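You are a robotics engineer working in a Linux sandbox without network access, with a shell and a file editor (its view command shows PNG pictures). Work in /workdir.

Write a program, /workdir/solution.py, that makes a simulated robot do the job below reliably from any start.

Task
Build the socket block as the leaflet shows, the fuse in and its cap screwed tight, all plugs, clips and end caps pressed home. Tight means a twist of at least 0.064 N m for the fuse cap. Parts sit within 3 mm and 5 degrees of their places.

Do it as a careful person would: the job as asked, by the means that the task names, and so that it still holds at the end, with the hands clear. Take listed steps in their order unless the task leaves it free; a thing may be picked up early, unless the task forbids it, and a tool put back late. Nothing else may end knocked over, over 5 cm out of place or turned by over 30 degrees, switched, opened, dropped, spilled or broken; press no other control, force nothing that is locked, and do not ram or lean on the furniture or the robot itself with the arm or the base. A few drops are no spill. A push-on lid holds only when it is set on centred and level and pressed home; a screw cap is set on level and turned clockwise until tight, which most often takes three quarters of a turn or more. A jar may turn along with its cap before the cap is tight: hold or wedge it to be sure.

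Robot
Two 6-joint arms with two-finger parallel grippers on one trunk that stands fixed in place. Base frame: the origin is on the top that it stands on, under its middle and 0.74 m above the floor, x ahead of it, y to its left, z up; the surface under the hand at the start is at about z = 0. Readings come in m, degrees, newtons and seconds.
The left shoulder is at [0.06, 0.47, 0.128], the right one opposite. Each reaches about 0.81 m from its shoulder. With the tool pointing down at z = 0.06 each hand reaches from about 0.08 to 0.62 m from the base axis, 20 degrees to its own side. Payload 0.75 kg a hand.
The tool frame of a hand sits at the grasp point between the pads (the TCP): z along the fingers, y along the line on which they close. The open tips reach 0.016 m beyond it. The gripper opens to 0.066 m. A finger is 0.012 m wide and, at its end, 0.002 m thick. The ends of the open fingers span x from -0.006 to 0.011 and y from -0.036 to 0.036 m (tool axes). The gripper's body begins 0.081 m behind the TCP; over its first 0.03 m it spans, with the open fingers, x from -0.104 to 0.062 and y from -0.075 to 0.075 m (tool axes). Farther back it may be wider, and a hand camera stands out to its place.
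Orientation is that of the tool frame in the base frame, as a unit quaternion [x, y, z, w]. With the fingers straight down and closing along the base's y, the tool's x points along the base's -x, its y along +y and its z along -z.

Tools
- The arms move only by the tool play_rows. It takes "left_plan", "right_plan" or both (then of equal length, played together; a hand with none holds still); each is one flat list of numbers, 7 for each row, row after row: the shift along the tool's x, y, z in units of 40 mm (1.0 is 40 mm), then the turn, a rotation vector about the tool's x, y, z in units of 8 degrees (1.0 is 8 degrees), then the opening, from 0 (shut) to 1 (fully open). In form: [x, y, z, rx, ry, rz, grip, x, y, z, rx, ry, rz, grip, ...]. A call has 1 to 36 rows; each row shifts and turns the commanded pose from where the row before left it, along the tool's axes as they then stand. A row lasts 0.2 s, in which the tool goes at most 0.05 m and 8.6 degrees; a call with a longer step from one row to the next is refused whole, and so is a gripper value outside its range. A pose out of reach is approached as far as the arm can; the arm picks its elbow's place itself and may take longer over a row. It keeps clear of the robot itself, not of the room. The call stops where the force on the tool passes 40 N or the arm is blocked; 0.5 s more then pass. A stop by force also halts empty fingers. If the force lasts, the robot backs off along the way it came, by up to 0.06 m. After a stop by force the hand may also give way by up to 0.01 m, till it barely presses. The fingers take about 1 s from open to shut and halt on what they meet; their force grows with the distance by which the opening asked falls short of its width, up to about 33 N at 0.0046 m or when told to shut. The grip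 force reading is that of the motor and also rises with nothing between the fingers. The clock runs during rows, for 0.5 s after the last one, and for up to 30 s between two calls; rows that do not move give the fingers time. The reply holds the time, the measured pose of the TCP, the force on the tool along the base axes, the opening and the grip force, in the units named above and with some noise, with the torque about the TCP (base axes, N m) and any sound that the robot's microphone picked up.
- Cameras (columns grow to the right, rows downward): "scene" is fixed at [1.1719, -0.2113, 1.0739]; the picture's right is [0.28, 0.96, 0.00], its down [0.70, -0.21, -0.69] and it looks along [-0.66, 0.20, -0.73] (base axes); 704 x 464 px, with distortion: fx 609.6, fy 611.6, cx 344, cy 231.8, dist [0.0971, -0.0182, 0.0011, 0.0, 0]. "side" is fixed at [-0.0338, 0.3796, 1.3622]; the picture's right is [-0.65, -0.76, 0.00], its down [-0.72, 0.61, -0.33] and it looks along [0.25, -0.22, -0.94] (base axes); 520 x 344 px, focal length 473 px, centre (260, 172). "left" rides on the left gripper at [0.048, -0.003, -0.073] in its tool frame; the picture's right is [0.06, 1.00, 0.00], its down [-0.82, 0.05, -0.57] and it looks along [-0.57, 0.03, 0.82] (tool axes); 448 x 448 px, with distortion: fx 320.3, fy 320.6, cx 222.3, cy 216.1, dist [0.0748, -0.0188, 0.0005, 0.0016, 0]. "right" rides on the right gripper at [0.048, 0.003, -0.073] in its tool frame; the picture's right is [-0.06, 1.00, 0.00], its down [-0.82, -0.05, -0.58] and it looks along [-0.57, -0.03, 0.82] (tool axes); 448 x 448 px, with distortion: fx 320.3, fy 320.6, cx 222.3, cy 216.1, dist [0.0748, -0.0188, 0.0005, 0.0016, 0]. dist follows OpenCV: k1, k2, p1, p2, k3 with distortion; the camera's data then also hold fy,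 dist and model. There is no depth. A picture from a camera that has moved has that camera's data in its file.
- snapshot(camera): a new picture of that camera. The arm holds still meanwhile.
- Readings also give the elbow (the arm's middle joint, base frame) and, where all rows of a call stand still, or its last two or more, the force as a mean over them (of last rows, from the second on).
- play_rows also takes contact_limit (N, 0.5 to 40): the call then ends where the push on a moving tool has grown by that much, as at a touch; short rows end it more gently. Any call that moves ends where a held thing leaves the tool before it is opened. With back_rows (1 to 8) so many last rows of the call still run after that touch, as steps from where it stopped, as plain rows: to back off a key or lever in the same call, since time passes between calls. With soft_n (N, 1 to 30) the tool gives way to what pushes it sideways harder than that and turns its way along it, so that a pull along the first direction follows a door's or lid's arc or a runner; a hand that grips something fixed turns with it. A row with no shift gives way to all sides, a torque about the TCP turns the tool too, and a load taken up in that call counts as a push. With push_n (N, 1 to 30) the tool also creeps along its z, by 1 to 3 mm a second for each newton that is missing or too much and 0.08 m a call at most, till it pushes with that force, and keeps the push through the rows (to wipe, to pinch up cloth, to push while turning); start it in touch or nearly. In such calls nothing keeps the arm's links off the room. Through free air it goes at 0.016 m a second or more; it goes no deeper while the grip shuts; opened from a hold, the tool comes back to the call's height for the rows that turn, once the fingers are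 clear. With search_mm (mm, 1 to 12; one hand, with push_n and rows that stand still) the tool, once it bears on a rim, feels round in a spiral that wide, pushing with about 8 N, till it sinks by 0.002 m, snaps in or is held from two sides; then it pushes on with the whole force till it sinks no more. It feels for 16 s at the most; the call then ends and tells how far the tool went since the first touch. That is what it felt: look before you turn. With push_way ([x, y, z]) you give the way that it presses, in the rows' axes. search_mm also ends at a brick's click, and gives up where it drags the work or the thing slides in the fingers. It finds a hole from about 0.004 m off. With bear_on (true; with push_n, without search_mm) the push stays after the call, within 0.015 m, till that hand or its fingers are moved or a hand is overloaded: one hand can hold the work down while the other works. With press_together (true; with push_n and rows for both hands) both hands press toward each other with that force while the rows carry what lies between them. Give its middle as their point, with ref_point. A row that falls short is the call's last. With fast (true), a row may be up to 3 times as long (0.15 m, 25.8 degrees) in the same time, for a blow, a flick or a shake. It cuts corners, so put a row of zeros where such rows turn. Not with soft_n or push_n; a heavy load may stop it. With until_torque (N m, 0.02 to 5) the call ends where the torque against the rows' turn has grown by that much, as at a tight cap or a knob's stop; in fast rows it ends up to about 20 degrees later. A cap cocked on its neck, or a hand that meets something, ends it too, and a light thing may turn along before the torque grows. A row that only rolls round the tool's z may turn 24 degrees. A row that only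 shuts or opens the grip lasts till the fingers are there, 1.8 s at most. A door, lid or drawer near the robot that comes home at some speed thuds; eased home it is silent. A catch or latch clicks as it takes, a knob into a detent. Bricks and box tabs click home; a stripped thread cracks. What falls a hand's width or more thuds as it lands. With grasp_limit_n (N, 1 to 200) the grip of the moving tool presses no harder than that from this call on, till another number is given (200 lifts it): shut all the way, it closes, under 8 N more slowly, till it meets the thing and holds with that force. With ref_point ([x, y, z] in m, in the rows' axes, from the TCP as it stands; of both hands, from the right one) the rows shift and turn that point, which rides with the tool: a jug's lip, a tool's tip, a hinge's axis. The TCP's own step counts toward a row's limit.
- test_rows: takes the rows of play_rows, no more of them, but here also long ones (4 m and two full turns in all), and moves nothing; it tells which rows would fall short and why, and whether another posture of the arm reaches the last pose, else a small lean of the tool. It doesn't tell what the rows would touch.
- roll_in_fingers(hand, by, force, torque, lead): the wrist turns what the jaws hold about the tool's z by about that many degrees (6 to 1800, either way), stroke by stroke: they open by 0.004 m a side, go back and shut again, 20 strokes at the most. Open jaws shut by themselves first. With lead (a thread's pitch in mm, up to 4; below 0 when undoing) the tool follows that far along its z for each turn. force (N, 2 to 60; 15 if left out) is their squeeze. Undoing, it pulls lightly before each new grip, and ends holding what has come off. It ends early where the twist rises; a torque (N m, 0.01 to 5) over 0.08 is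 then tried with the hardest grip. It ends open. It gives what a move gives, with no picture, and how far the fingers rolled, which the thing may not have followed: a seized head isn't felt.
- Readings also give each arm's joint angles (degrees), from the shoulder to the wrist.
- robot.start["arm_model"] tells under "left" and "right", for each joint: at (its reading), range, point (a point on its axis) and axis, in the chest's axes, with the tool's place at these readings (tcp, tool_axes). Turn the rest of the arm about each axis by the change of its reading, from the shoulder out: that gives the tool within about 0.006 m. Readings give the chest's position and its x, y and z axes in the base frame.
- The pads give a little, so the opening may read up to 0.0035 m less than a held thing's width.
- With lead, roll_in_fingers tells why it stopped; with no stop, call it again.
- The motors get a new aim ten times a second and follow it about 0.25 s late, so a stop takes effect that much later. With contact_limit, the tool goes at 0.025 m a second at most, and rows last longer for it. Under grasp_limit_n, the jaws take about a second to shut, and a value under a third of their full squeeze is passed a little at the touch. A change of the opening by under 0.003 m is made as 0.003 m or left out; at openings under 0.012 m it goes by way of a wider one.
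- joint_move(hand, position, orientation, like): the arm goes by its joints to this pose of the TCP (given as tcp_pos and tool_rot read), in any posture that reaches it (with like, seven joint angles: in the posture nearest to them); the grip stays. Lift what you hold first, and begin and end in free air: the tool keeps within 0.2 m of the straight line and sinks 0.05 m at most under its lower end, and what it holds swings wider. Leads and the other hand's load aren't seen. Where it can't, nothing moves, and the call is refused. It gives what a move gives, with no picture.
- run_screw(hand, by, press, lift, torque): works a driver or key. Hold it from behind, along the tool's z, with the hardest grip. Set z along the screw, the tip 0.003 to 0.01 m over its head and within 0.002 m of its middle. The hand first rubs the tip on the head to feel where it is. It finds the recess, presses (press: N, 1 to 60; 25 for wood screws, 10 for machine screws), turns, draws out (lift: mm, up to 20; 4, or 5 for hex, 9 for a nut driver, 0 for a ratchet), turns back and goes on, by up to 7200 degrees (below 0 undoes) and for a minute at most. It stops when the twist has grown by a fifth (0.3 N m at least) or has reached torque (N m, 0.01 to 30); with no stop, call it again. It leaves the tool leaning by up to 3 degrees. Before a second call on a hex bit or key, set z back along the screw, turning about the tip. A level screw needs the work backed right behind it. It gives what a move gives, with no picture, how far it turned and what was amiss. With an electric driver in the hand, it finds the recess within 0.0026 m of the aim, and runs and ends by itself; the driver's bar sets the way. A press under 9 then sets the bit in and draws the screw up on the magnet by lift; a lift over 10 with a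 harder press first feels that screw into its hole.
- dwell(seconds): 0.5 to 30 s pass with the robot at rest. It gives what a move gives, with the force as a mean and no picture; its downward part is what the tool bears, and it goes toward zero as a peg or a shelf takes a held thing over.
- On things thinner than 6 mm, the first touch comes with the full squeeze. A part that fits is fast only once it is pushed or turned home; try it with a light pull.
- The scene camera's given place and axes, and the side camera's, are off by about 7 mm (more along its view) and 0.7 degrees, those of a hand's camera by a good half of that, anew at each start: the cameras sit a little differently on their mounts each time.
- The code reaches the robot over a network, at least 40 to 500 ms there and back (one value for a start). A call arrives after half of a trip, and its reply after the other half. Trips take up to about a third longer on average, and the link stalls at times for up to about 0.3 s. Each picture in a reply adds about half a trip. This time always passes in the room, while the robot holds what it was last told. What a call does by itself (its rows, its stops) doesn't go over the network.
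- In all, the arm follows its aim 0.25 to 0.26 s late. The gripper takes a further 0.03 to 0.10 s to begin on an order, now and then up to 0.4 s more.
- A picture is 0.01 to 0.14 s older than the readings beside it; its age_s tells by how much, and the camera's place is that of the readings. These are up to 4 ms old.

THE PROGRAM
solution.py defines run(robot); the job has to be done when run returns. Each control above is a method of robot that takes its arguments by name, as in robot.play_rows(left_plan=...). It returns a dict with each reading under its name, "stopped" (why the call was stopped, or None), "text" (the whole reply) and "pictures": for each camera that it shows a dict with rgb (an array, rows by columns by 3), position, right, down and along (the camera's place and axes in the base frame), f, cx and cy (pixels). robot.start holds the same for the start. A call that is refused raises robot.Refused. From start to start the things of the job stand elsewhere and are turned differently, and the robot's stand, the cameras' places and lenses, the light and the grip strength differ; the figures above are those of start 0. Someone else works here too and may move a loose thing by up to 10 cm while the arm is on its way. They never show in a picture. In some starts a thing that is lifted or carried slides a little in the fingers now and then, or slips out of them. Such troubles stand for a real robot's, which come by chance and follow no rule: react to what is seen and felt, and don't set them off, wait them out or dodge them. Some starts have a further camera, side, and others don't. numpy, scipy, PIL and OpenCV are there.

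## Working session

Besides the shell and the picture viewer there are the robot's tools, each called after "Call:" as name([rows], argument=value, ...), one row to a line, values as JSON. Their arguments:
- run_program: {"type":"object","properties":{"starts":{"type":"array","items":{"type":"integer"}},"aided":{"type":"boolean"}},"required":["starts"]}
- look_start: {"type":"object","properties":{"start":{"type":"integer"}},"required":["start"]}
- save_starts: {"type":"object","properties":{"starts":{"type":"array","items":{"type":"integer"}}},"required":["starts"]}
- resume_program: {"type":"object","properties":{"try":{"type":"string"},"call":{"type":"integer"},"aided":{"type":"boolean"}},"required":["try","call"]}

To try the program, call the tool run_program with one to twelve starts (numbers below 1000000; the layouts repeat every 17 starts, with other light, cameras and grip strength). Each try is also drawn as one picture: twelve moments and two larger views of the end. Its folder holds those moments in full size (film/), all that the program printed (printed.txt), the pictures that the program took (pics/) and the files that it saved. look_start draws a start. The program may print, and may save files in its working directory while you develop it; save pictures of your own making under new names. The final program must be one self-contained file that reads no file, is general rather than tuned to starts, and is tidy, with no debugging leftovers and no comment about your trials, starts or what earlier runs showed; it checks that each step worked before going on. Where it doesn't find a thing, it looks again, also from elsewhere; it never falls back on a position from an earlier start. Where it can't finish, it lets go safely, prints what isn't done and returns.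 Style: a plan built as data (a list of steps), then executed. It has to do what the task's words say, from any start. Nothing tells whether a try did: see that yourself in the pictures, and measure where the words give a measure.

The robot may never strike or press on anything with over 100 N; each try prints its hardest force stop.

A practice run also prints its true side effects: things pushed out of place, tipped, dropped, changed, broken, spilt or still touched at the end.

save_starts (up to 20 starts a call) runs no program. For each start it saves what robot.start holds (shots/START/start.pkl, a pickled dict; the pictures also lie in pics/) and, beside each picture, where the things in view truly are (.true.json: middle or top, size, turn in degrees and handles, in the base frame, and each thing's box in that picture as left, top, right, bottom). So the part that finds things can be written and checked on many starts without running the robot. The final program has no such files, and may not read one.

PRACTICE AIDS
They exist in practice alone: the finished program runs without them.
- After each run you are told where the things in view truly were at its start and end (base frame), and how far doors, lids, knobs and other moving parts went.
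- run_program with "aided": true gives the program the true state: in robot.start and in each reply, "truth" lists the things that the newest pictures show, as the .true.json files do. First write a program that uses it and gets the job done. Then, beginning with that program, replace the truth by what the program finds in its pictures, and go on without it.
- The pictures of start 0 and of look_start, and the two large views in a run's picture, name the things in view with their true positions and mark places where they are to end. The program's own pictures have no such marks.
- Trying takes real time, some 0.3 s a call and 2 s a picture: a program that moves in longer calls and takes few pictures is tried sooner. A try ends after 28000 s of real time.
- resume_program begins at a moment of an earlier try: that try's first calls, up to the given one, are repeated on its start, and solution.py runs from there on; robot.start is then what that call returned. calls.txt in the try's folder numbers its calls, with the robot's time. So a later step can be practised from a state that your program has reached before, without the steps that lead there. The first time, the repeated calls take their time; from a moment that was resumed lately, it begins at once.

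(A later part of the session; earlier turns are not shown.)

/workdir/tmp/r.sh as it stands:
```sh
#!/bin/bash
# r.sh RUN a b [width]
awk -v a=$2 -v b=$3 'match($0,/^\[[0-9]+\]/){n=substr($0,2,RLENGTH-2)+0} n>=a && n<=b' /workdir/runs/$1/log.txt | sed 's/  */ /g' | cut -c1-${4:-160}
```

```bash
cd /workdir && cat src/j_hands.py
```

```text
# ---------------------------------------------------------------- handling parts

SNUG = spread(0.8, 0.8, 0.5, 0.7, 0.7, 1.2)
PAD_GIVE = 0.7
HELD, SLID = spread(1.2, 0.6, 1.0, 0.4, 1.2, 0.4), spread(4, 0.6, 4, 0.5, 8, 0.5)
# Where a fit of a grasp starts: its spread, its penalty, and its shifts and its pitch in the tool's frame.
GRIP_GUESSES = [(HELD, 0, x, 0, 0) for x in (0, 2, -2)] + [(SLID, 4, *start) for start in (
    (0, 0, 0), (4, 0, 0), (-4, 0, 0), (0, 5, 0), (0, -4, 0), (0, 0, 12), (0, 0, -12))]
# The ways in which a part may have slid or swivelled farther than that.
ASKEW = [shift(x, 0, z) for x, z in ((0, 10), (0, 17), (9, 0), (-9, 0), (8, 9), (-8, 9))] + [
    shift(PAD_MIDDLE, 0, 10) @ turn(EY, pitch) @ shift(-PAD_MIDDLE, 0, -10) for pitch in (-80, -60, -40, -25, 25, 40, 60, 80)]


class Hands(Cell):
    """Finds, takes, passes and leaves parts."""

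    def watcher(self, point):
        return self.arms[int(point[1] < self.calibration.base[1, 3])]

    def circle(self, point, distance, asides):
        """Yields a growing list of pictures of a place, taken from these sides."""
        arm = self.watcher(point)
        self.park(arm.partner)
        bearing = heading(apply(self.calibration.base, arm.chain.shoulder) - point)
        views = []
        for aside in asides:
            view = self.look(arm, point, distance, bearing + aside)
            if view is not None:
                views.append(self.develop(self.locate(view)))
                yield views

    def look_round(self, point, distance, asides):
        views = list(self.circle(point, distance, asides))
        return views[-1] if views else []

    def evidence(self, part, views):
        """What the pictures say of a part, and what may hide it."""
        known = self.bodies([part])
        return [Evidence(view, part.kind.colour, known) for view in views], [*known, (BOARD, np.eye(4)), (RAIL, self.rail)]

    def confirm(self, part, edges=0.65):
        """Looks closely at where a loose part should be; returns whether it is there, with that share of its edges if in doubt."""
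        found = None
        for views in self.circle(part.T[:3, 3], 190, (-50, 50, 150, -130)):
            if len(views) > 1:
                evidences, blockers = self.evidence(part, views)
                T = nearby(part.kind, part.T, evidences, blockers)
                found = identify(part.kind, T, evidences, blockers, np.minimum(part.leads, 1.3 * SURE))
                if found.quality < 1.9:
                    other = search(part.kind, views, self.bodies([part]))
                    found = other if other and other.quality > found.quality + 0.1 else found
                log("confirm", part.name, gap(found.T, part.T), found)
                if found.quality < 1.2 or found.quality > 1.9 and is_sure(found.leads):
                    break
        shots("confirm", views, [(part.kind.shape, found.T)])
        if found is None or found.quality < (1.45 if found.edges > edges else 1.9):
            return False
        part.T, part.leads = found.T, found.leads
        return True

    def observe(self, part):
        """Brings the pose of a loose part up to date, and searches for it if it is gone."""
        if part.T is not None:
            if self.confirm(part):
                return
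            part.lose(part.T)
        if part.last is not None:
            self.seek(part, self.look_round(part.last * (1, 1, 0), 330, (-70, 70, 180)))
            log("wide look", part.name, part.T is not None)
            if part.T is not None and self.confirm(part):
                return
        self.find_loose()
        if part.T is None or not self.confirm(part, 0.4):
            raise Trouble(f"the {part.name} is nowhere to be seen")

    def find_loose(self):
        """Surveys the table for all that is not in its place yet; a fuse that nobody has touched is left in its holder."""
        loose = [part for part in self.parts if not part.placed and part.T is not FUSE_STORED]
        for part in loose:
            part.T, part.leads = None, 0 * part.leads
        self.find_all(loose, self.survey())

    def carry(self, arm, T):
        """Takes the part in the hand to a pose through free air."""
        self.travel(arm, arm.solve(T @ arm.held.grasp))

    def fit_in_hand(self, part, P, tool, views, guesses=GRIP_GUESSES):
        """The merit and the node of the best pose near P for a part between the fingers of the tool."""
        pad, into_world = (tool @ PAD)[:3, 3], np.kron(np.eye(2), tool[:3, :3])
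        blockers, rated = self.bodies([part]), []
        for cov, penalty, x, z, pitch in guesses:
            start = tool @ moved(inv(tool) @ P, np.array([x, 0, z, 0, pitch, 0]))
            node = Node(start, carried(into_world @ cov @ into_world.T, pad, P[:3, 3]), P)
            fit([(view, Node(view.pose), part.kind.shape, node) for view in views], (10, 7, 4, 2) if penalty else (6, 4, 3, 2), blockers)
            error = gap(node.T, P)
            merit = node.support - 0.4 * node.expected - 0.5 * error @ node.info @ error - penalty
            if part.kind.mark is not None:
                merit += 60 * sum(mark_contrast(part.kind, node.T, view, blockers) for view in views)
            rated.append((merit, node))
        return max(rated, key=lambda pair: pair[0])

    def fit_ways(self, arm, P, tool, views):
        """Fits near P each way round that the jaws' width and earlier pictures leave in doubt; returns the best fit and its leads."""
        part, kind = arm.held, arm.held.kind
        misfit = np.abs([width_of(kind, R.T @ part.grasp[:3, :3]) - PAD_GIVE - arm.width for R in kind.lookalikes])
        leads = part.leads + 7 * np.maximum(misfit - misfit.min() - 0.3, 0)
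        fits = [self.fit_in_hand(part, P @ pose(R), tool, views) if lead < leads.min() + SURE else None
                for R, lead in zip(kind.lookalikes, leads)]
        best, leads = weigh(kind, np.array([(pair or fits[leads.argmin()])[0] for pair in fits]) - leads)
        return fits[best], leads

    def inspect(self, arm, views, exact=False):
        """Fits the grasp to pictures, the first from the hand's own camera.

        Unless it is to be exact, a grasp is only changed where the part has clearly slid.
        """
        part, kind = arm.held, arm.held.kind
        tool = views[0].pose @ inv(arm.mount)
        P = tool @ inv(part.grasp)
        (merit, node), leads = self.fit_ways(arm, P, tool, views)
        if node.share < 0.62:
            evidences = self.evidence(part, views)[0]
            fits = [(merit + 4, node), *(self.fit_in_hand(part, tool @ S @ inv(tool) @ P, tool, views, GRIP_GUESSES[3:8]) for S in ASKEW)]
            likeliest = max(fits, key=lambda pair: pair[0] + 0.04 * sum(e.cover(kind.shape, pair[1].T)[0] for e in evidences))[1]
            if likeliest is not node:
                (_, node), leads = self.fit_ways(arm, likeliest.T, tool, views)
        part.leads = leads
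        change = gap(node.T, P)
        if exact or max(norm(change[:3]), norm(change[3:])) > 3:
            part.grasp = inv(node.T) @ (arm.tool if exact else tool)
        log("inspect", len(views), part.name, gap(inv(tool) @ node.T, inv(tool) @ P), f"share {node.share:.2f} of {node.expected:.0f}", f"lead {np.min(part.leads[1:], initial=99):.0f}", f"width {arm.width:.1f}", *[getattr(v, "node", "") for v in views])
        shots("inspect", views, [(kind.shape, node.T)])

    def check_grasp(self, arm):
        """Raises if the hand's camera shows that the part has slid in the fingers."""
        part, grasp, view = arm.held, arm.held.grasp, arm.snap()
        view.pose = arm.tool @ arm.mount
        self.inspect(arm, [self.develop(view)])
        if part.grasp is not grasp:
            raise Slip(f"the {part.name} has slid in the {arm.hand} hand")

    def watch(self, arm):
        """Pictures of the part in this hand from its own camera and, where it finds a place, from the other."""
        other, shape, P = arm.partner, arm.held.kind.shape, arm.load
        own = unit(P[:3, 3] - (arm.tool @ arm.mount)[:3, 3])
        blockers, rated = [(shape, P), (Hand(arm.width), arm.tool), *self.bodies([arm.held])], []
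        for distance in (190, 260, 330):
            for q in self.sights(other, P[:3, 3] - 10 * EZ, distance, (10, 22, 34, 46, 58))[0]:
                eye = (other.place(q) @ other.mount)[:3, 3]
                points, weight, _ = shape.facing(apply(inv(P), eye))
                shown = weight @ ~hidden(apply(P, points), eye, blockers) / weight.sum()
                rated.append((0.5 * posture_cost(q) + 3 * (own @ unit(P[:3, 3] - eye)) ** 2 - 4 * shown + distance / 100, q))
        side = self.look_from(other, [q for _, q in sorted(rated, key=lambda pair: pair[0])])
        sides = [] if side is None else [self.develop(self.locate(side))]
        return [self.glance(arm), *sides]

    def glance(self, arm):
        return self.develop(self.locate(arm.snap()))

    def sweep_for(self, arm, part, T, width):
        """How far beyond the part's sides the fingers had best open at this pose of the tool."""
        solids = self.obstacles(arm, [part])
        for sweep in (7.0, 5.5, 4.0, 3.2):
            if room_of(T[None], np.array([width]), sweep, solids, False)[0] > 0.45 * sweep:
                return min(sweep, (OPEN - width) / 2)
        return NARROW

    def close_on(self, arm, part, P, grasp, sweep):
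        """Slips the open fingers over a part at pose P and shuts them; returns the grasp."""
        T, width = P @ grasp, width_of(part.kind, grasp)
        body = apply(inv(grasp), part.kind.skin)
        reach = max(TIP + 3 - body[np.abs(body[:, 0] - PAD_MIDDLE) < 12, 2].min(), 6)
        mouth, past = T @ shift(z=-reach), T @ shift(z=min(8 - reach, 0))
        arm.follow(arm.line(mouth, 20))
        if arm.settle(mouth, min(0.3 * sweep, 1.0), slack=1 + 2 * np.abs(T[:3, 2])) and arm.ease(past, 2.2) and arm.ease(T, 1.0):
            arm.settle(T, 2.5, 3)
        error = gap(T, arm.tool)
        log("at grasp", part.name, error, "sweep", sweep, f"width {arm.width:.1f}")
        if norm(error[:3]) < 3.5:
            arm.grip(0)
            log("closed", f"{arm.width:.1f} of {width:.1f}", gap(T, arm.tool))
            if -3.5 < arm.width - width < min(0.1 * width, 2.5):
                return pinched(part.kind, inv(P) @ arm.tool)
            if part.T is not None and arm.width < 0.75 * width:
                part.lose(P)
            arm.grip(width + 2 * sweep)
        part.failures.append(grasp)
        self.withdraw(arm)
        raise Trouble(f"the {arm.hand} hand did not get the {part.name}")

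    def withdraw(self, arm, distance=45):
        arm.follow(arm.line(arm.tool @ shift(z=-distance), 12))

    def take(self, arm, part, grasp):
        """Shuts the fingers on a resting part."""
        self.park(arm.partner)
        T, width = part.T @ grasp, gape(part.kind, grasp)
        sweep = self.sweep_for(arm, part, T, width)
        arm.opening = max(width + 2 * sweep, 12.5)
        self.travel(arm, next(q for q in (arm.solve(T @ shift(z=-back)) for back in (55, 45, 35, 0)) if not np.isnan(q).any()), 2)
        view = self.glance(arm)
        found = Sighting(part.kind, part.T, *self.evidence(part, [view]), cov=SNUG)
        log("before grasp", part.name, gap(found.T, part.T), found, view.node)
        shots("before", [view], [(part.kind.shape, found.T)])
        if found.quality < 1.0 and found.edges < 0.68 and found.node.expected > 12:
            raise Trouble(f"the {part.name} is no longer where it was")
        part.grasp = self.close_on(arm, part, found.T, grasp, sweep)
        part.last, part.T, arm.held = part.T[:3, 3], None, part

    def pick(self, arm, part, grasp):
        self.take(arm, part, grasp)
        for rise in (max(25, 75 - apply(arm.load, part.kind.skin)[:, 2].min()), part.kind.tip + 22):
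            if not np.isnan(arm.solve(shift(z=rise) @ arm.tool)).any():
                break
        arm.follow(arm.line(shift(z=rise) @ arm.tool, 10), 1)
        self.inspect(arm, [self.glance(arm)])

    def release(self, arm):
        """Opens the fingers and draws them off the part."""
        part = arm.held
        part.T = arm.load
        arm.grip(arm.width + 1 + 2 * self.sweep_for(arm, part, arm.tool, width_of(part.kind, part.grasp)))
        arm.held = None
        self.withdraw(arm)

    def lower(self, arm, T, height=12):
        """Sets the part in the hand down at a pose."""
        self.carry(arm, shift(z=height + 18) @ T)
        self.inspect(arm, [self.glance(arm)])
        T = T @ arm.held.grasp
        arm.follow(arm.line(shift(z=2.5) @ T, 12))
        arm.settle(shift(z=2.5) @ T, 0.6, slack=(1, 1, 2.5))
        for force in (0, 2, 4):
            if force == 0 or gap(arm.tool, T)[2] > 0.5:
                arm.follow(arm.line(shift(z=-0.5) @ T), force=-force * EZ)
        log("lowered", arm.held.name, gap(arm.tool, T))

    def put(self, arm, T):
        part = arm.held
        self.park(arm.partner)
        self.lower(arm, T)
        self.release(arm)
        flat = resting(part.kind, part.T)
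        part.T = part.T if flat is None else flat

    def meet(self, holder, place, T):
        """Brings the held part to a place in the air, and the other tool to the pose T in the part's frame."""
        other = holder.partner
        self.park(other)
        self.carry(holder, place)
        self.inspect(holder, [self.glance(holder)])
        self.travel(other, other.solve(holder.load @ T), 2)
        return self.glance(other)

    def hand_over(self, giver, grasp, place):
        taker, part = giver.partner, giver.held
        width = width_of(part.kind, grasp)
        taker.opening = min(width + 2 * (NARROW + 2), OPEN)
        view = self.meet(giver, place, grasp @ shift(z=-60))
        expected = giver.load
        offsets = (np.zeros(3), *3 * view.pose[:3, :2].T, *-3 * view.pose[:3, :2].T)
        tries = [Node(shift(*offset) @ expected, spread(2, 2, 2, 1.2, 1.2, 1.2), expected) for offset in offsets]
        for node in tries:
            fit([(view, Node(view.pose), part.kind.shape, node)], (6, 4, 3, 2))
        seen = max(tries, key=lambda n: n.support - 0.4 * n.expected - norm(gap(n.T, expected)[:3]))
        log("hand over", part.name, gap(seen.T, expected), f"share {seen.share:.2f} of {seen.expected:.0f}", view.node, [round(float(n.share), 2) for n in tries])
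        shots("pass", [view], [(part.kind.shape, seen.T)])
        correction = inv(expected) @ seen.T if seen.share > 0.45 else np.eye(4)
        self.close_on(taker, part, expected @ correction, grasp, NARROW + 2)
        grasp = pinched(part.kind, inv(giver.load @ correction) @ taker.tool)
        giver.grip(giver.width + 1 + 2 * (NARROW + 1))
        part.grasp, giver.held, taker.held = grasp, None, part
        self.withdraw(giver, 55)
        self.park(giver)
        self.inspect(taker, [self.glance(taker)])

    def holder(self, part):
        return next((arm for arm in self.arms if arm.held is part), None)

    def set_aside(self, arm):
        """Puts the part in the hand down as it hangs, on a free place of the table."""
        part, solids = arm.held, self.obstacles()
        self.park(arm.partner)
        height = arm.load[2, 3] - apply(arm.load, part.kind.skin)[:, 2].min()
        places = np.array([pose(rot(EZ, yaw) @ arm.load[:3, :3], (x, y, height + level + 1)) for x, level in ((-160, 0), (-78, BOARD_TOP))
                           for y in range(-300, 301, 50) for yaw in range(0, 360, 30)])
        q = arm.solve(places @ part.grasp)
        cost = posture_cost(q) + posture_cost(arm.solve(shift(z=30) @ places @ part.grasp)) + np.abs(places[:, 1, 3]) / 150
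        cost += 0.2 * np.maximum(40 - clearance(places[:, :3, 3] + 30 * EZ, solids, 40), 0)
        for k in np.argsort(cost)[:60]:
            if np.isfinite(cost[k]) and self.room(arm, q[k], solids) > 0.5:
                self.lower(arm, places[k])
                self.release(arm)
                part.lose(part.T)
                return
        raise Trouble(f"no place to put the {part.name} down")

    def dislodge(self, part):
        """Gets a part out of a spot in which no hand can take it squarely."""
        cost, arm, grasp = Holds(self, part, slanting_grasps_of(part.kind), [part.T], CASUAL).direct()
        log("dislodge", part.name, cost, arm.hand)
        if not np.isfinite(cost):
            raise Trouble(f"no hand can take hold of the {part.name}")
        self.pick(arm, part, grasp)

    def fetch(self, part, goals, needs, later=None):
        """Gets the part into a hand in which it can go to one of the goals; returns that arm and that goal."""
        for _ in range(9):
            if self.holder(part) is None:
                self.observe(part)
            moves = Planner(self, part, goals, needs, later).plan()[1]
            log("plan", part.name, [(what, arm.hand, round(angle_between((T @ G)[:3, 2], -EZ))) for what, arm, G, T in moves])
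            if not moves and self.holder(part):
                self.set_aside(self.holder(part))
                continue
            if not moves:
                self.dislodge(part)
                continue
            what, arm, grasp, T = moves[0]
            if what == "fit":
                self.park(arm.partner)
                return arm, T
            if what == "pick":
                self.pick(arm, part, grasp)
            elif what == "put":
                self.put(arm, T)
            else:
                self.hand_over(arm, grasp, T)
        raise Trouble(f"the {part.name} does not come to lie right in a hand")
```

```bash
cd /workdir && cat src/h_cell.py; cat tmp/dev.py; cat tmp/x_b.py; cat tmp/pv.py
```

```text
# ---------------------------------------------------------------- the work cell: seeing and moving

# Where the left camera looks (x, y) and which way it faces; the right one mirrors that.
SURVEY = ((180, 420, 150), (120, 180, 120), (-120, 180, 90), (0, 180, 60), (-60, 300, 0), (-120, 90, 0), (0, 420, -60),
          (180, 420, -90), (-120, 420, -90), (60, 150, -90), (120, 300, -180))
RAIL_PLAY = np.array([1.6, 1.4, 0.6])


@functools.lru_cache(maxsize=None)
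def gripper_skin(width, sweep=0.0):
    """Points on the gripper, and the room that each needs beyond the fingertips'."""
    solids = make_gripper(width, sweep)
    spacings = (4, 13, 4, 13, 22, 18, 40)
    skins = [solid.skin(spacing) for solid, spacing in zip(solids, spacings)]
    return np.concatenate(skins), np.concatenate([np.full(len(s), min(0.4 * (d - 4), 7)) for s, d in zip(skins, spacings)])


class Part:
    """One part of the kit: T is its pose where it rests, grasp the tool's pose in its frame while it is held.

    leads tells how strongly the pictures so far speak against each other way round that it might lie.
    It is placed once it is in its slot, and fast once it is home there.
    """

    def __init__(self, name):
        self.name, self.kind = name, KINDS[name]
        self.T = self.grasp = self.last = self.carrier = self.place = None
        self.placed = self.fast = False
        self.leads = np.zeros(len(self.kind.lookalikes))
        self.failures, self.retries, self.turned = [], 0, 0

    @property
    def body(self):
        return self.kind.shape, self.T

    def solids(self):
        return [solid.at(self.T) for solid in self.kind.shape.solids]

    def lose(self, T):
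        """Notes that the part was last at T and is no longer known to be anywhere."""
        self.last, self.T, self.leads = T[:3, 3], None, 0 * self.leads
        self.placed = self.fast = False


class Cell:
    """Both arms, and what is known of the table."""

    def __init__(self, robot):
        self.robot = robot
        self.calibration = Calibration(find_base(View(robot.start["pictures"]["scene"])))
        self.arms = [Arm(robot, hand, self.calibration) for hand in HANDS]
        self.arms[0].partner, self.arms[1].partner = self.arms[::-1]
        self.rail = np.eye(4)
        self.parts, self.surveys = [], 0
        self.white = dict.fromkeys(HANDS)

    @property
    def clutter(self):
        return SURROUNDINGS + [solid.at(self.arms[0].base) for solid in ROBOT_FEET]

    def resting(self, but=()):
        return [part for part in self.parts if part.T is not None and part not in but]

    def obstacles(self, arm=None, but=()):
        """All that stands on the table, and the other arm if one is named."""
        solids = BOARD.solids + [solid.at(self.rail) for solid in RAIL.solids] + self.clutter
        return sum((part.solids() for part in self.resting(but)), solids + (arm.partner.solids() if arm else []))

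    def bodies(self, but=()):
        """The parts, at rest or in a hand, as (shape, pose)."""
        held = [(arm.held.kind.shape, arm.load) for arm in self.arms if arm.held is not None and arm.held not in but]
        return [part.body for part in self.resting(but)] + held

    def room(self, arm, path, solids):
        """The clearance of the hand and its load at each of the joint angles."""
        points, pad = gripper_skin(round(max(arm.width, arm.opening)))
        if arm.held is not None:
            load = apply(inv(arm.held.grasp), arm.held.kind.skin)
            points, pad = np.r_[points, load], np.r_[pad, np.zeros(len(load))]
        return np.where(arm.chain.allows(path), (clearance(apply(arm.place(path), points), solids) - pad).min(-1), -1)

    def detours(self, arm, tools, many):
        """Yields stops to go by between two poses of the tool, the plainest first."""
        yield []
        for lift in (25, 60, 110, 170):
            a, b = (arm.solve(shift(z=tools[:, 2, 3].max() + lift - T[2, 3]) @ T) for T in tools)
            yield from ([a], [b], [a, b])
        (a, b), rest = arm.solve(tools @ shift(z=-60)), self.rest(arm)
        yield from ([a], [b], [a, b], [rest], [a, rest], [rest, b], [a, rest, b])
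        for steps in np.random.default_rng(0).uniform((-90, -90, 0), (90, 90, 150), (150 * many, 2, 3)):
            yield [arm.solve(shift(*step) @ T @ shift(z=-25)) for step, T in zip(steps, tools)]

    def route(self, arm, goal, margin=14, many=False):
        """Stops of a free way from the arm's joints to the goal's, or None."""
        solids = self.obstacles(arm)
        ends = np.array([arm.q, goal])
        tools = arm.place(ends)
        wanted = np.minimum(self.room(arm, ends, solids) - 1, margin)
        for vias in self.detours(arm, tools, many):
            stops = [arm.q, *vias, goal]
            if not np.isnan(stops).any():
                path = arm.spaced(stops, 16, 7)
                away = np.linalg.norm(arm.place(path)[:, None, :3, 3] - tools[:, :3, 3], axis=2)
                if (self.room(arm, path, solids) > np.minimum((wanted + 0.15 * away).min(1), margin)).all():
                    return stops
        return None

    def travel(self, arm, goal, still=1):
        """Takes an arm to joint angles through free air; the other arm makes way if it can."""
        if np.isnan(goal).any():
            raise Trouble(f"the {arm.hand} arm does not reach")
        for _ in range(2):
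            if arm.calls > 10:
                arm.regain_aim()
            stops, other = self.route(arm, goal), arm.partner
            if stops is None and not other.parked and other.held is None and self.route(other, self.rest(other)):
                self.park(other)
                stops = self.route(arm, goal)
            stops = stops or self.route(arm, goal, 14, True) or self.route(arm, goal, 5, True)
            if stops is None:
                raise Trouble(f"no free way for the {arm.hand} arm")
            if arm.follow(arm.spaced(stops), still):
                raise Trouble(f"the {arm.hand} arm met something")
            if np.abs(arm.q - goal).max() < 4:
                return
            log("ADRIFT", arm.hand, arm.q - goal)
            arm.calls = np.inf
        raise Trouble(f"the {arm.hand} arm does not get where it is sent")

    def rest(self, arm):
        return np.array([-22.0 * arm.side, -88, 80, 0, 98, 0])

    def park(self, arm):
        if not arm.parked:
            self.travel(arm, self.rest(arm), 0)
            arm.parked = True

    def register(self, view, guess=None, wide=False):
        """Fits the picture's camera to the board and the rail, from what the readings lead one to expect."""
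        node, H = self.calibration.camera(view.arm, view.q)
        blockers = self.bodies()
        if wide:
            guess = find_camera(view, node.T, node.cov, [(BOARD, np.eye(4)), (RAIL, self.rail)], blockers).T
        node.T = node.T if guess is None else guess
        node.rail = Node(self.rail, spread(0.4, 0.4, 0.01, 0.01, 0.01, 0.12))
        fit([(view, node, BOARD, Node(np.eye(4))), (view, node, RAIL, node.rail)], (6, 4, 3, 2), blockers)
        error = gap(node.T, node.prior)
        node.surprise = float(np.sqrt(error @ node.info @ error))
        node.trusted = node.support > 25 and node.share > 0.45 and node.surprise < 6
        return node, H

    def recapture(self, view):
        """Registers a picture on the guess that the board has been pushed; None if that does not explain it."""
        cov = self.calibration.cov.copy()
        self.calibration.loosen(8, 1.0)
        node, H = self.register(view, wide=True)
        log("recapture", node, gap(node.T, node.prior))
        if node.trusted and node.share > 0.6:
            return node, H
        self.calibration.cov = cov
        return None

    def locate(self, view, guess=None):
        """Sets the picture's camera pose, and learns from it."""
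        node, H = self.register(view)
        if guess is not None:
            node = max(node, self.register(view, guess)[0], key=lambda n: n.support * n.trusted)
        elif node.expected > 150 and not node.trusted:
            node, H = self.recapture(view) or (node, H)
        if node.trusted:
            self.calibration.learn(node, H)
        if node.trusted and guess is None and node.rail.share > 0.5:
            x, y, yaw = np.clip(gap(node.rail.T, np.eye(4))[[0, 1, 5]], -RAIL_PLAY, RAIL_PLAY)
            self.rail = shift(x, y) @ turn(EZ, yaw)
        view.node, view.pose = node, node.T if node.trusted else node.prior
        return view

    def develop(self, view):
        upper_arms = [arm.links(view.q if arm is view.arm else arm.q)[0] for arm in self.arms]
        self.white[view.arm.hand] = paint(view, self.rail, self.clutter + upper_arms, self.white[view.arm.hand])
        return view

    def calibrate(self, views):
        """Finds the arms' errors from pictures of which no camera pose is known yet, the clearest first."""
        found = [(view, self.register(view, wide=True)[0]) for view in views]
        found.sort(key=lambda pair: -pair[1].share * min(pair[1].support, 300))
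        for view, node in found:
            self.locate(view, node.T)
        for _ in range(2):
            self.calibration.forget()
            for view, _ in found:
                self.locate(view, view.pose)

    def sights(self, arm, point, distance, leans):
        """Joint angles that show the point above the fingertips, with the ways that the camera faces and the tool's leans."""
        ray = apply(arm.mount, distance * unit(np.array([0, -0.28, 1])))
        bearings, leans = np.array(list(itertools.product(range(-180, 180, 10), leans))).T
        T = np.tile(np.eye(4), (len(leans), 1, 1))
        T[:, :3, :3] = spins(2, bearings) @ spins(1, -leans) @ DOWN
        T[:, :3, 3] = point - T[:, :3, :3] @ ray
        q = arm.solve(T)
        reached = ~np.isnan(q).any(1)
        return q[reached], bearings[reached], leans[reached]

    def look_from(self, arm, choices):
        """A picture from the first of these joint angles that is free, or None."""
        solids = self.obstacles(arm)
        for q in itertools.islice((q for q in choices if self.room(arm, q, solids) > 14), 25):
            if self.route(arm, q) is not None:
                self.travel(arm, q, 2)
                return arm.snap()
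        return None

    def look(self, arm, point, distance, bearing, lean=0):
        arm.opening = OPEN
        q, bearings, leans = self.sights(arm, np.asarray(point, float), distance, (0, 15, -15, 30, 45))
        return self.look_from(arm, q[np.argsort(np.abs(wrap(bearings - bearing)) + 3 * np.abs(leans - lean))])

    def survey(self):
        """Pictures of the whole table from both hands, each time from other sides."""
        views, aside = [], (0, 35, -35)[self.surveys % 3]
        self.surveys += 1
        for arm in self.arms:
            self.park(arm.partner)
            looks = [self.look(arm, (x, y * arm.side, BOARD_TOP), 340, (bearing + aside) * arm.side, -15) for x, y, bearing in SURVEY]
            views += filter(None, looks)
            self.park(arm)
        self.calibrate(views)
        return [self.develop(view) for view in views]

    def seek(self, part, views):
        found = search(part.kind, views, self.bodies([part]))
        part.T = found.T if found and found.quality > 1.3 else None

    def find_all(self, parts, views):
        """Seeks each part, and fits it anew once its neighbours are known; one that lies inside another is sought again."""
        for part in parts:
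            self.seek(part, views)
        for k, part in enumerate(parts):
            if part.T is None or intrudes(part.kind, part.T, self.bodies(parts[k:])):
                self.seek(part, views)
            if part.T is not None:
                known = self.bodies([part])
                evidences = clearest([Evidence(view, part.kind.colour, known) for view in views], part.T[:3, 3], norm(part.kind.half), 8)
                part.T = identify(part.kind, part.T, evidences, [*known, (BOARD, np.eye(4))]).T
# ---- development helpers (not part of the final program)
import pickle,time,os,sys,io
np.set_printoptions(precision=2,suppress=True,linewidth=170)
LOG=open('log.txt','w'); CALLS=[0]; TRACE=[]
def log(*a): print(f'[{CALLS[0]}]',*a,file=LOG,flush=True)
class Spy:
    def __init__(s,r): s.r=r; s.start=r.start; s.Refused=r.Refused
    def __getattr__(s,n):
        f=getattr(s.r,n)
        def g(**k):
            CALLS[0]+=1; out=f(**k); s.last=out
            return out
        return g
_take=Arm.take
_hear=Arm.hear
def hear(self,reply):
    _hear(self,reply)
    if reply.get('heard') and self.index==0: log('HEARD',reply['heard'])
Arm.hear=hear
def take(self,reply):
  try: return _take(self,reply)
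  finally:
    TRACE.append(dict(call=CALLS[0],hand=self.hand,q=self.q,other=self.partner.q,centre=self.centre,slack=self.slack,t=reply['time'],F=reply[self.hand+'_ft_force'],M=reply[self.hand+'_moment'],w=self.width,g=reply[self.hand+'_gripper_force'],stopped=reply.get('stopped')))
Arm.take=take
_send=Arm.send
def send(self,commands,**k):
    out=_send(self,commands,**k); TRACE[-1]['cmd']=self.chain.inverse(self.command); return out
Arm.send=send
class P(pickle.Pickler):
    def persistent_id(s,o):
        if isinstance(o,Spy): return 'robot'
        if isinstance(o,Kind): return [k for k,v in KINDS.items() if v is o][0]
    def reducer_override(s,o):
        if isinstance(o,type) and globals().get(o.__name__) is o and o.__module__==Arm.__module__: return eval,('__import__("builtins").GL["%s"]'%o.__name__,)
        return NotImplemented
import builtins; builtins.GL=globals()
def save(obj,name):
    with open(name+'.pkl','wb') as f: P(f).dump((CALLS[0],obj))
    return name
def load(path,robot):
    u=pickle.Unpickler(open(path,'rb')); u.persistent_load=lambda i: robot if i=='robot' else KINDS[i]
    CALLS[0],obj=u.load(); return obj

N=[0]
def note(**k): TRACE[-1].update(k)
def shots(name,views,bodies=()):
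    for view in views:
        im=cv2.resize(np.uint8(255*(np.clip(view.image,0,255)/255)**0.7)[:,:,::-1],None,fx=1.5,fy=1.5)
        for sh,T in bodies:
            for p in Trace(view,view.pose,sh,T).pixels: cv2.circle(im,tuple(int(x) for x in np.round(((p+0.5)*1.5-0.5)*4)),4,(0,255,0),-1,cv2.LINE_AA,2)
        cv2.imwrite(f'v{CALLS[0]:04d}_{N[0]%10}_{name}.jpg',im); N[0]+=1
Sighting.__repr__=lambda s:f'<fill {s.fill:.2f} edges {s.edges:.2f}/{s.node.expected:.0f} q {s.quality:.2f} lead {np.min(getattr(s,"leads",[0,0])[1:],initial=99):.0f}>'
Node.__repr__=lambda s:f'<cam {s.share:.2f}/{s.expected:.0f} {"ok" if getattr(s,"trusted",0) else "UNTRUSTED"} {getattr(s,"surprise",0):.1f}>'
def guarded(f):
    def run(robot):
        import traceback
        try: f(Spy(robot))
        except BaseException: log(traceback.format_exc()); raise
        finally: pickle.dump(TRACE,open('trace.pkl','wb')); log('end; robot time',TRACE[-1]['t'] if TRACE else 0,'cpu',round(time.process_time()))
    return run

def truth(job,*names):
    for t in job.robot.last.get('truth') or []:
        if any(n==t.get('name') for n in names): log('   TRUTH',{k:v for k,v in t.items() if k not in ('box','size','size_m')})
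def steps(job,ks):
    import traceback
    done=[]
    for k in ks:
        step=PLAN[k]
        log('=== step',k,step.part,'t',TRACE[-1]['t'],time.strftime('%H:%M:%S'))
        try:
            trouble=job.perform(step)
            if not trouble: done.append(step); job.mend(done)
        except Exception:
            log(traceback.format_exc()); trouble='crash'
        save(job,f's{k}')
        if trouble:
            log('FAILED',step.part,trouble)
            if step.action=='slide': break
            try:
                job.recover()
                for a in job.arms:
                    if a.held: job.set_aside(a)
            except Exception:
                log(traceback.format_exc()); break
    return done
def begin(robot):
    job=Job(robot); log('base',job.calibration.base[:3,3]); job.find_loose()
    for p in job.parts: log('found',p.name,None if p.T is None else p.T[:3,3])
    save(job,'s_'); return job
run=guarded(run)
exec(open('/workdir/tmp/ld.py').read())
import re
LOGS=[]
def log(*a): LOGS.append(' '.join(map(str,a)))
shots=note=lambda *a,**k:None
Sighting.__repr__=lambda s:f'<fill {s.fill:.2f} edges {s.edges:.2f}/{s.node.expected:.0f} q {s.quality:.2f} lead {np.min(getattr(s,"leads",[0,0])[1:],initial=99):.0f}>'
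Node.__repr__=lambda s:f'<cam {s.share:.2f}/{s.expected:.0f} {"ok" if getattr(s,"trusted",0) else "UNTRUSTED"}>'
class Run:
    def __init__(s,name):
        s.d='/workdir/runs/'+name+'/'
        calls=[int(l.split()[0]) for l in open(s.d+'calls.txt') if 'snapshot' in l]
        files=sorted((f for f in glob.glob(s.d+'pics/*.png') if not os.path.basename(f).startswith('000')),key=lambda f:int(os.path.basename(f).split('_')[0]))
        assert len(calls)==len(files),(len(calls),len(files))
        s.pics=dict(zip(calls,files)); s.trace=pickle.load(open(s.d+'trace.pkl','rb')); s.log=open(s.d+'log.txt',errors='ignore').read().split('\n')
    def job(s,k): return load(s.d+f's{k}.pkl')
    def calls(s,pat): return [int(l[1:l.index(']')]) for l in s.log if re.search(pat,l) and l.startswith('[')]
    def view(s,job,call,locate=True,blocker=False):
        f=s.pics[call]; hand=f.split('_')[-1][:-4]; arm=job.arms[HANDS.index(hand)]
        p=json.load(open(f[:-4]+'.json')); p['rgb']=cv2.imread(f)[:,:,::-1]
        v=View(p); v.arm=arm; v.q=arm.chain.inverse(v.read@inv(arm.given_mount))
        for a in job.arms:
            ts=[t for t in s.trace if t['call']<call and t['hand']==a.hand]
            if ts: a.width=ts[-1]['w']; a.q=ts[-1]['q']
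        arm.q=v.q; v.opening=arm.width; v.mask_fingers(arm.mount,arm.width)
        if blocker: v.blockers=[(Hand(arm.partner.width),arm.partner.tool)]
        return job.develop(job.locate(v)) if locate else v
```

```bash
cd /workdir && tmp/r.sh 031_start57 660 880 200 | grep -v feel | head -90; cat tmp/fz2.py; cat tmp/fz3.py
```

```text
[660] measure switch module [-0.11 -0.31 0. 0.01 -0. 0.08] edges 0.81/285 at [ -0.68 126.54 37.92] -89.8 rail [-0.46 0.39 0.01]
[665] confirm fuse [ 0.01 0.3 -1. 2.67 -2.6 -0.38] <fill 0.40 edges 0.81/30 q 2.01 lead 99>
[665] plan fuse [('pick', 'right', 4), ('pass', 'right', 53), ('fit', 'left', 0)]
[667] before grasp fuse [ 0.47 -0.03 0.08 -0.06 0.1 0. ] <fill 0.40 edges 0.71/18 q 1.82 lead 0> <cam 0.96/210 ok 1.4>
[672] at grasp fuse [-0.35 0.76 -0.13 0.2 0.06 -0.09] sweep 7.0 width 20.7
[673] closed 5.1 of 6.0 [-0.04 0.86 -0.13 0.2 0.06 -0.09]
[675] inspect 1 fuse [ 0.64 -0.29 -0.23 0.07 1.18 -0. ] share 0.90 of 17 lead 99 width 5.1 <cam 0.96/192 ok 0.8>
[675] plan fuse [('pass', 'right', 61), ('fit', 'left', 0)]
[678] inspect 1 fuse [ 0.29 -0.27 -0.14 0.05 0.81 -0. ] share 0.84 of 17 lead 99 width 5.1 <cam 1.00/3 UNTRUSTED 0.1>
[680] hand over fuse [ 1.91 -0.24 2.77 0.7 0.84 -0.32] share 0.92 of 22 <cam 0.93/94 ok 2.0> [0.62, 0.92, 0.42, 0.58, 0.58]
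[684] at grasp fuse [ 0.09 0.4 0.1 -0.23 -0.05 0.09] sweep 4.5 width 15.2
[685] closed 5.1 of 6.0 [-0.18 0.41 0.02 -0.18 0.1 0.29]
[689] inspect 1 fuse [ 1.01 0.16 0.23 -0.06 0.28 0. ] share 0.83 of 22 lead 99 width 5.1 <cam 0.94/150 ok 1.9>
[689] plan fuse [('fit', 'left', 0)]
[694] inspect 2 fuse [ 0.29 0.1 3.05 -0.11 -0.27 -0. ] share 0.88 of 43 lead 99 width 5.1 <cam 0.88/253 ok 1.2> <cam 0.92/301 ok 1.1>
[694] measure switch module [-0.18 0.16 0.12 -0.15 0.17 -0.31] edges 0.84/270 at [ -0.57 126.8 38.04] -90.1 rail [-0.79 0.3 -0.01]
[698] hover [0. 0.] [ 0.04 -0.08 1. -0.2 0.04 -0.03]
[704] inspect 1 fuse [ 0.25 -0.18 -0.1 0.04 0.48 -0. ] share 0.93 of 21 lead 99 width 5.1 
[706] hover [0.2 0.4] [ 0.18 0.02 2.43 0.05 0.01 -0.11]
[712] inspect 1 fuse [ 0.42 -0.26 -0.2 0.04 0.99 -0. ] share 0.92 of 21 lead 99 width 5.1 
[714] hover [ 0.2 -0.2] [-0.22 -0.49 1.73 0.05 0.01 -0.12]
[720] inspect 1 fuse [ 0.46 -0.26 -0.24 0.06 1.1 -0. ] share 0.91 of 21 lead 99 width 5.1 
[723] hover [-0.6 0.4] [-0.21 0.43 2.44 0.05 0.01 -0.01]
[729] inspect 1 fuse [ 0.42 -0.22 -0.23 0.03 1.01 -0. ] share 0.82 of 21 lead 99 width 5.1 
[732] hover [0.8 0. ] [ 0.57 -0.49 1.83 0.05 0.01 -0.02]
[738] inspect 1 fuse [ 0.46 -0.22 -0.26 0.04 1.15 -0. ] share 0.85 of 21 lead 99 width 5.1 
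[739] hover [0.6 0.4] [ 0.37 0.72 2.43 -0.16 -0.12 -0.02]
[745] inspect 1 fuse [ 0.94 -0.3 0.25 0.08 0.39 -0. ] share 0.79 of 22 lead 99 width 5.1 
[748] hover [-1. -0.4] [-0.84 -0.29 1.22 -0.11 -0.02 -0.03]
[754] inspect 1 fuse [ 0.52 -0.24 0.06 0.09 2.69 -0. ] share 0.86 of 22 lead 99 width 5.1 
[756] hover [-0.2 0.6] [-0.12 0.53 2.34 0.05 0.01 0.04]
[762] inspect 1 fuse [ 1.06 -0.28 0.29 0.03 0.43 -0. ] share 0.76 of 22 lead 99 width 5.1 
[766] hover [1. 0.6] [ 1.16 0.75 1.3 0.02 0.18 -0.02]
[772] inspect 1 fuse [-0.1 -0.11 -0.16 0.02 0.4 -0. ] share 0.80 of 22 lead 99 width 5.1 
[776] hover [-1.2 0. ] [-1.32 -0.3 2.04 -0.03 -0.1 0.39]
[782] inspect 1 fuse [-0.09 -0.08 -0.16 0. 0.42 -0. ] share 0.81 of 22 lead 99 width 5.1 
[782] TROUBLE Trouble('the fuse finds no way into its place') 
[783] plan fuse [('fit', 'left', 0)]
[789] inspect 2 fuse [ 1.25 -0.18 -0.1 0.01 5.73 0. ] share 0.84 of 45 lead 99 width 5.1 <cam 0.88/260 ok 1.1> <cam 0.92/301 ok 0.9>
[789] measure switch module [ 0.16 -0.02 -0.01 -0.03 -0.05 -0.09] edges 0.82/264 at [ -0.66 126.8 38.03] -90.2 rail [-0.59 0.28 -0.03]
[794] hover [0. 0.] [-0.24 0.33 1.75 0.13 0.09 -0.12]
[800] inspect 1 fuse [ 0.08 0.03 0.07 0. -0.05 0. ] share 0.85 of 24 lead 99 width 5.1 
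[806] hover [-0.4 0. ] [-1.13 1.31 0.17 0.21 0.04 -0.03]
[812] inspect 1 fuse [ 0.27 -0.03 -0.06 -0.01 0.34 0. ] share 0.86 of 24 lead 99 width 5.1 
[813] hover [-0.6 0.4] [-0.55 0.13 1.53 0.03 0.15 -0.18]
[819] inspect 1 fuse [ 0.55 -0.12 -0.27 0.03 1.07 -0. ] share 0.89 of 25 lead 99 width 5.1 
[820] hover [-0.4 0.8] [-0.74 0.92 1.36 0.06 -0. -0.03]
[826] inspect 1 fuse [ 0.81 -0.11 -0.44 0. 1.64 -0. ] share 0.85 of 25 lead 99 width 5.1 
[827] hover [-0.8 0.4] [-0.77 0.6 2.15 -0.32 -0.17 -0.09]
[833] inspect 1 fuse [ 0.81 -0.08 -0.42 -0.02 1.55 0. ] share 0.79 of 25 lead 99 width 5.1 
[837] hover [0.8 0.8] [ 0.46 0.87 3.02 0.11 0.25 -0.11]
[843] inspect 1 fuse [ 1.43 0.02 0.23 -0.02 1. 0. ] share 0.81 of 26 lead 99 width 5.1 
[845] hover [0. 1.2] [ 0.14 0.73 1.54 -0.03 0.06 -0.03]
[851] inspect 1 fuse [ 1.1 0.04 -0.35 -0.01 4.23 0. ] share 0.88 of 27 lead 99 width 5.1 
[851] TROUBLE Slip('the fuse has slid in the left hand') 
[852] plan fuse [('fit', 'left', 10)]
[858] inspect 2 fuse [-0.09 -0.01 0.14 0.02 0.16 -0. ] share 0.94 of 44 lead 99 width 5.1 <cam 0.65/159 ok 0.9> <cam 0.90/307 ok 0.7>
[858] measure switch module [ 0.21 0.19 -0.11 0.28 0.05 -0.37] edges 0.77/265 at [ -1.54 126.86 37.92] -90.6 rail [ 0.27 0.4 -0.14]
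[862] hover [0. 0.] [-0.07 0.16 1.73 0.24 0.03 -0.05]
[864] sink 1 [ 0.06 0.18 5.7 0.08 -0.03 -0.11]
[865] sink 2 [-0.16 0.32 -1.31 -0.33 -0.37 0.14]
[865] sink 3 [-0.16 0.32 -1.31 -0.33 -0.37 0.14]
[865] sink None [-0.16 0.32 -1.31 -0.33 -0.37 0.14]
[865] sink 1 [-0.16 0.32 10.69 -0.33 -0.37 0.14]
[866] sink 2 [ 0.22 0.49 0.33 -0.32 -0.22 0.05]
[866] sink 3 [ 0.22 0.49 0.33 -0.32 -0.22 0.05]
[866] sink None [ 0.22 0.49 0.33 -0.32 -0.22 0.05]
[874] measure switch module [-0.1 -0.42 -0.01 -0.12 -0.11 0.84] edges 0.77/278 at [ -0.64 126.52 37.9 ] -89.7 rail [-0.29 0.32 0.06]
[878] measure fuse [-0.41 0.48 -0.01 -0.07 -0.14 0. ] edges 0.89/26 at [ -0.91 116.86 57.91] 60.3 rail [-0.31 0.29 0.11]
[878] RESULT fuse False [-0.41 0.48 -0.01 -0.07 -0.14 0. ]
[878] saved s8 {'snap': 4, 'pop': 2}
[878] === step 9 fuse cap t 1475.0
exec(open('/workdir/tmp/pv.py').read())
r=Run(sys.argv[1]); job=r.job(7); a,b=map(int,sys.argv[2:4])
sw=job.named('switch module'); print(sw.T[:3,3])
for c in r.pics:
    if a<=c<=b:
        v=r.view(job,c,locate=False); node,H=job.register(v); v.pose=node.T; job.develop(v)
        e=gap(node.T,node.prior)
        n=Node(sw.T,ON_TRACK); fit([(v,Node(v.pose),sw.kind.shape,n)],(6,4,3,2),job.bodies([sw]))
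        tool=node.T@inv(v.arm.mount); pt=node.prior@inv(v.arm.mount)
        print(c,v.arm.hand,f'{node.share:.2f}/{node.expected:.0f}','tool seen-pred',gap(tool,pt),'hole',(n.T@FUSE_SEATED)[:3,3],f'{n.share:.2f}','tool',tool[:3,3],'q',v.q.round(1))
exec(open('/workdir/tmp/pv.py').read())
r=Run('031_start57'); job=r.job(7); fuse=job.named('fuse'); fuse.T=None
sw=job.named('switch module'); sw.T=shift(-0.3,-0.2)@sw.T
s=r.view(job,693); v=r.view(job,694); arm=v.arm; tool=v.pose@inv(arm.mount); print(tool, arm.mount[:3,3])
for P0 in [(-1.5,118.5,88),(-1.5,117,88),(-1.5,119.5,86),(-1.5,116,91)]:
    n=Node(pose(np.eye(3),P0),spread(3,3,3,1,1,1)); fit([(w,Node(w.pose),fuse.kind.shape,n) for w in (v,s)],(6,4,3,2)); print(n.T[:3,3],n.T[:3,2],n.share,n.expected,(inv(tool)@n.T)[:3,3])
G=inv(tool)@n.T; ims=[]
for c in (693,694,704,729,762,843):
    w=r.view(job,c); P=n.T if c<700 else w.pose@inv(arm.mount)@G
    a=draw(w,[Trace(w,w.pose,fuse.kind.shape,P).search(2),Trace(w,w.pose,sw.kind.shape,sw.T).search(2)],6,0.6,(w.project(apply(P,np.array([0,0,-10.])))[0],42)); ims.append(a); print(c,apply(P,np.array([0,0,-16.])))
mont(ims,3)
```

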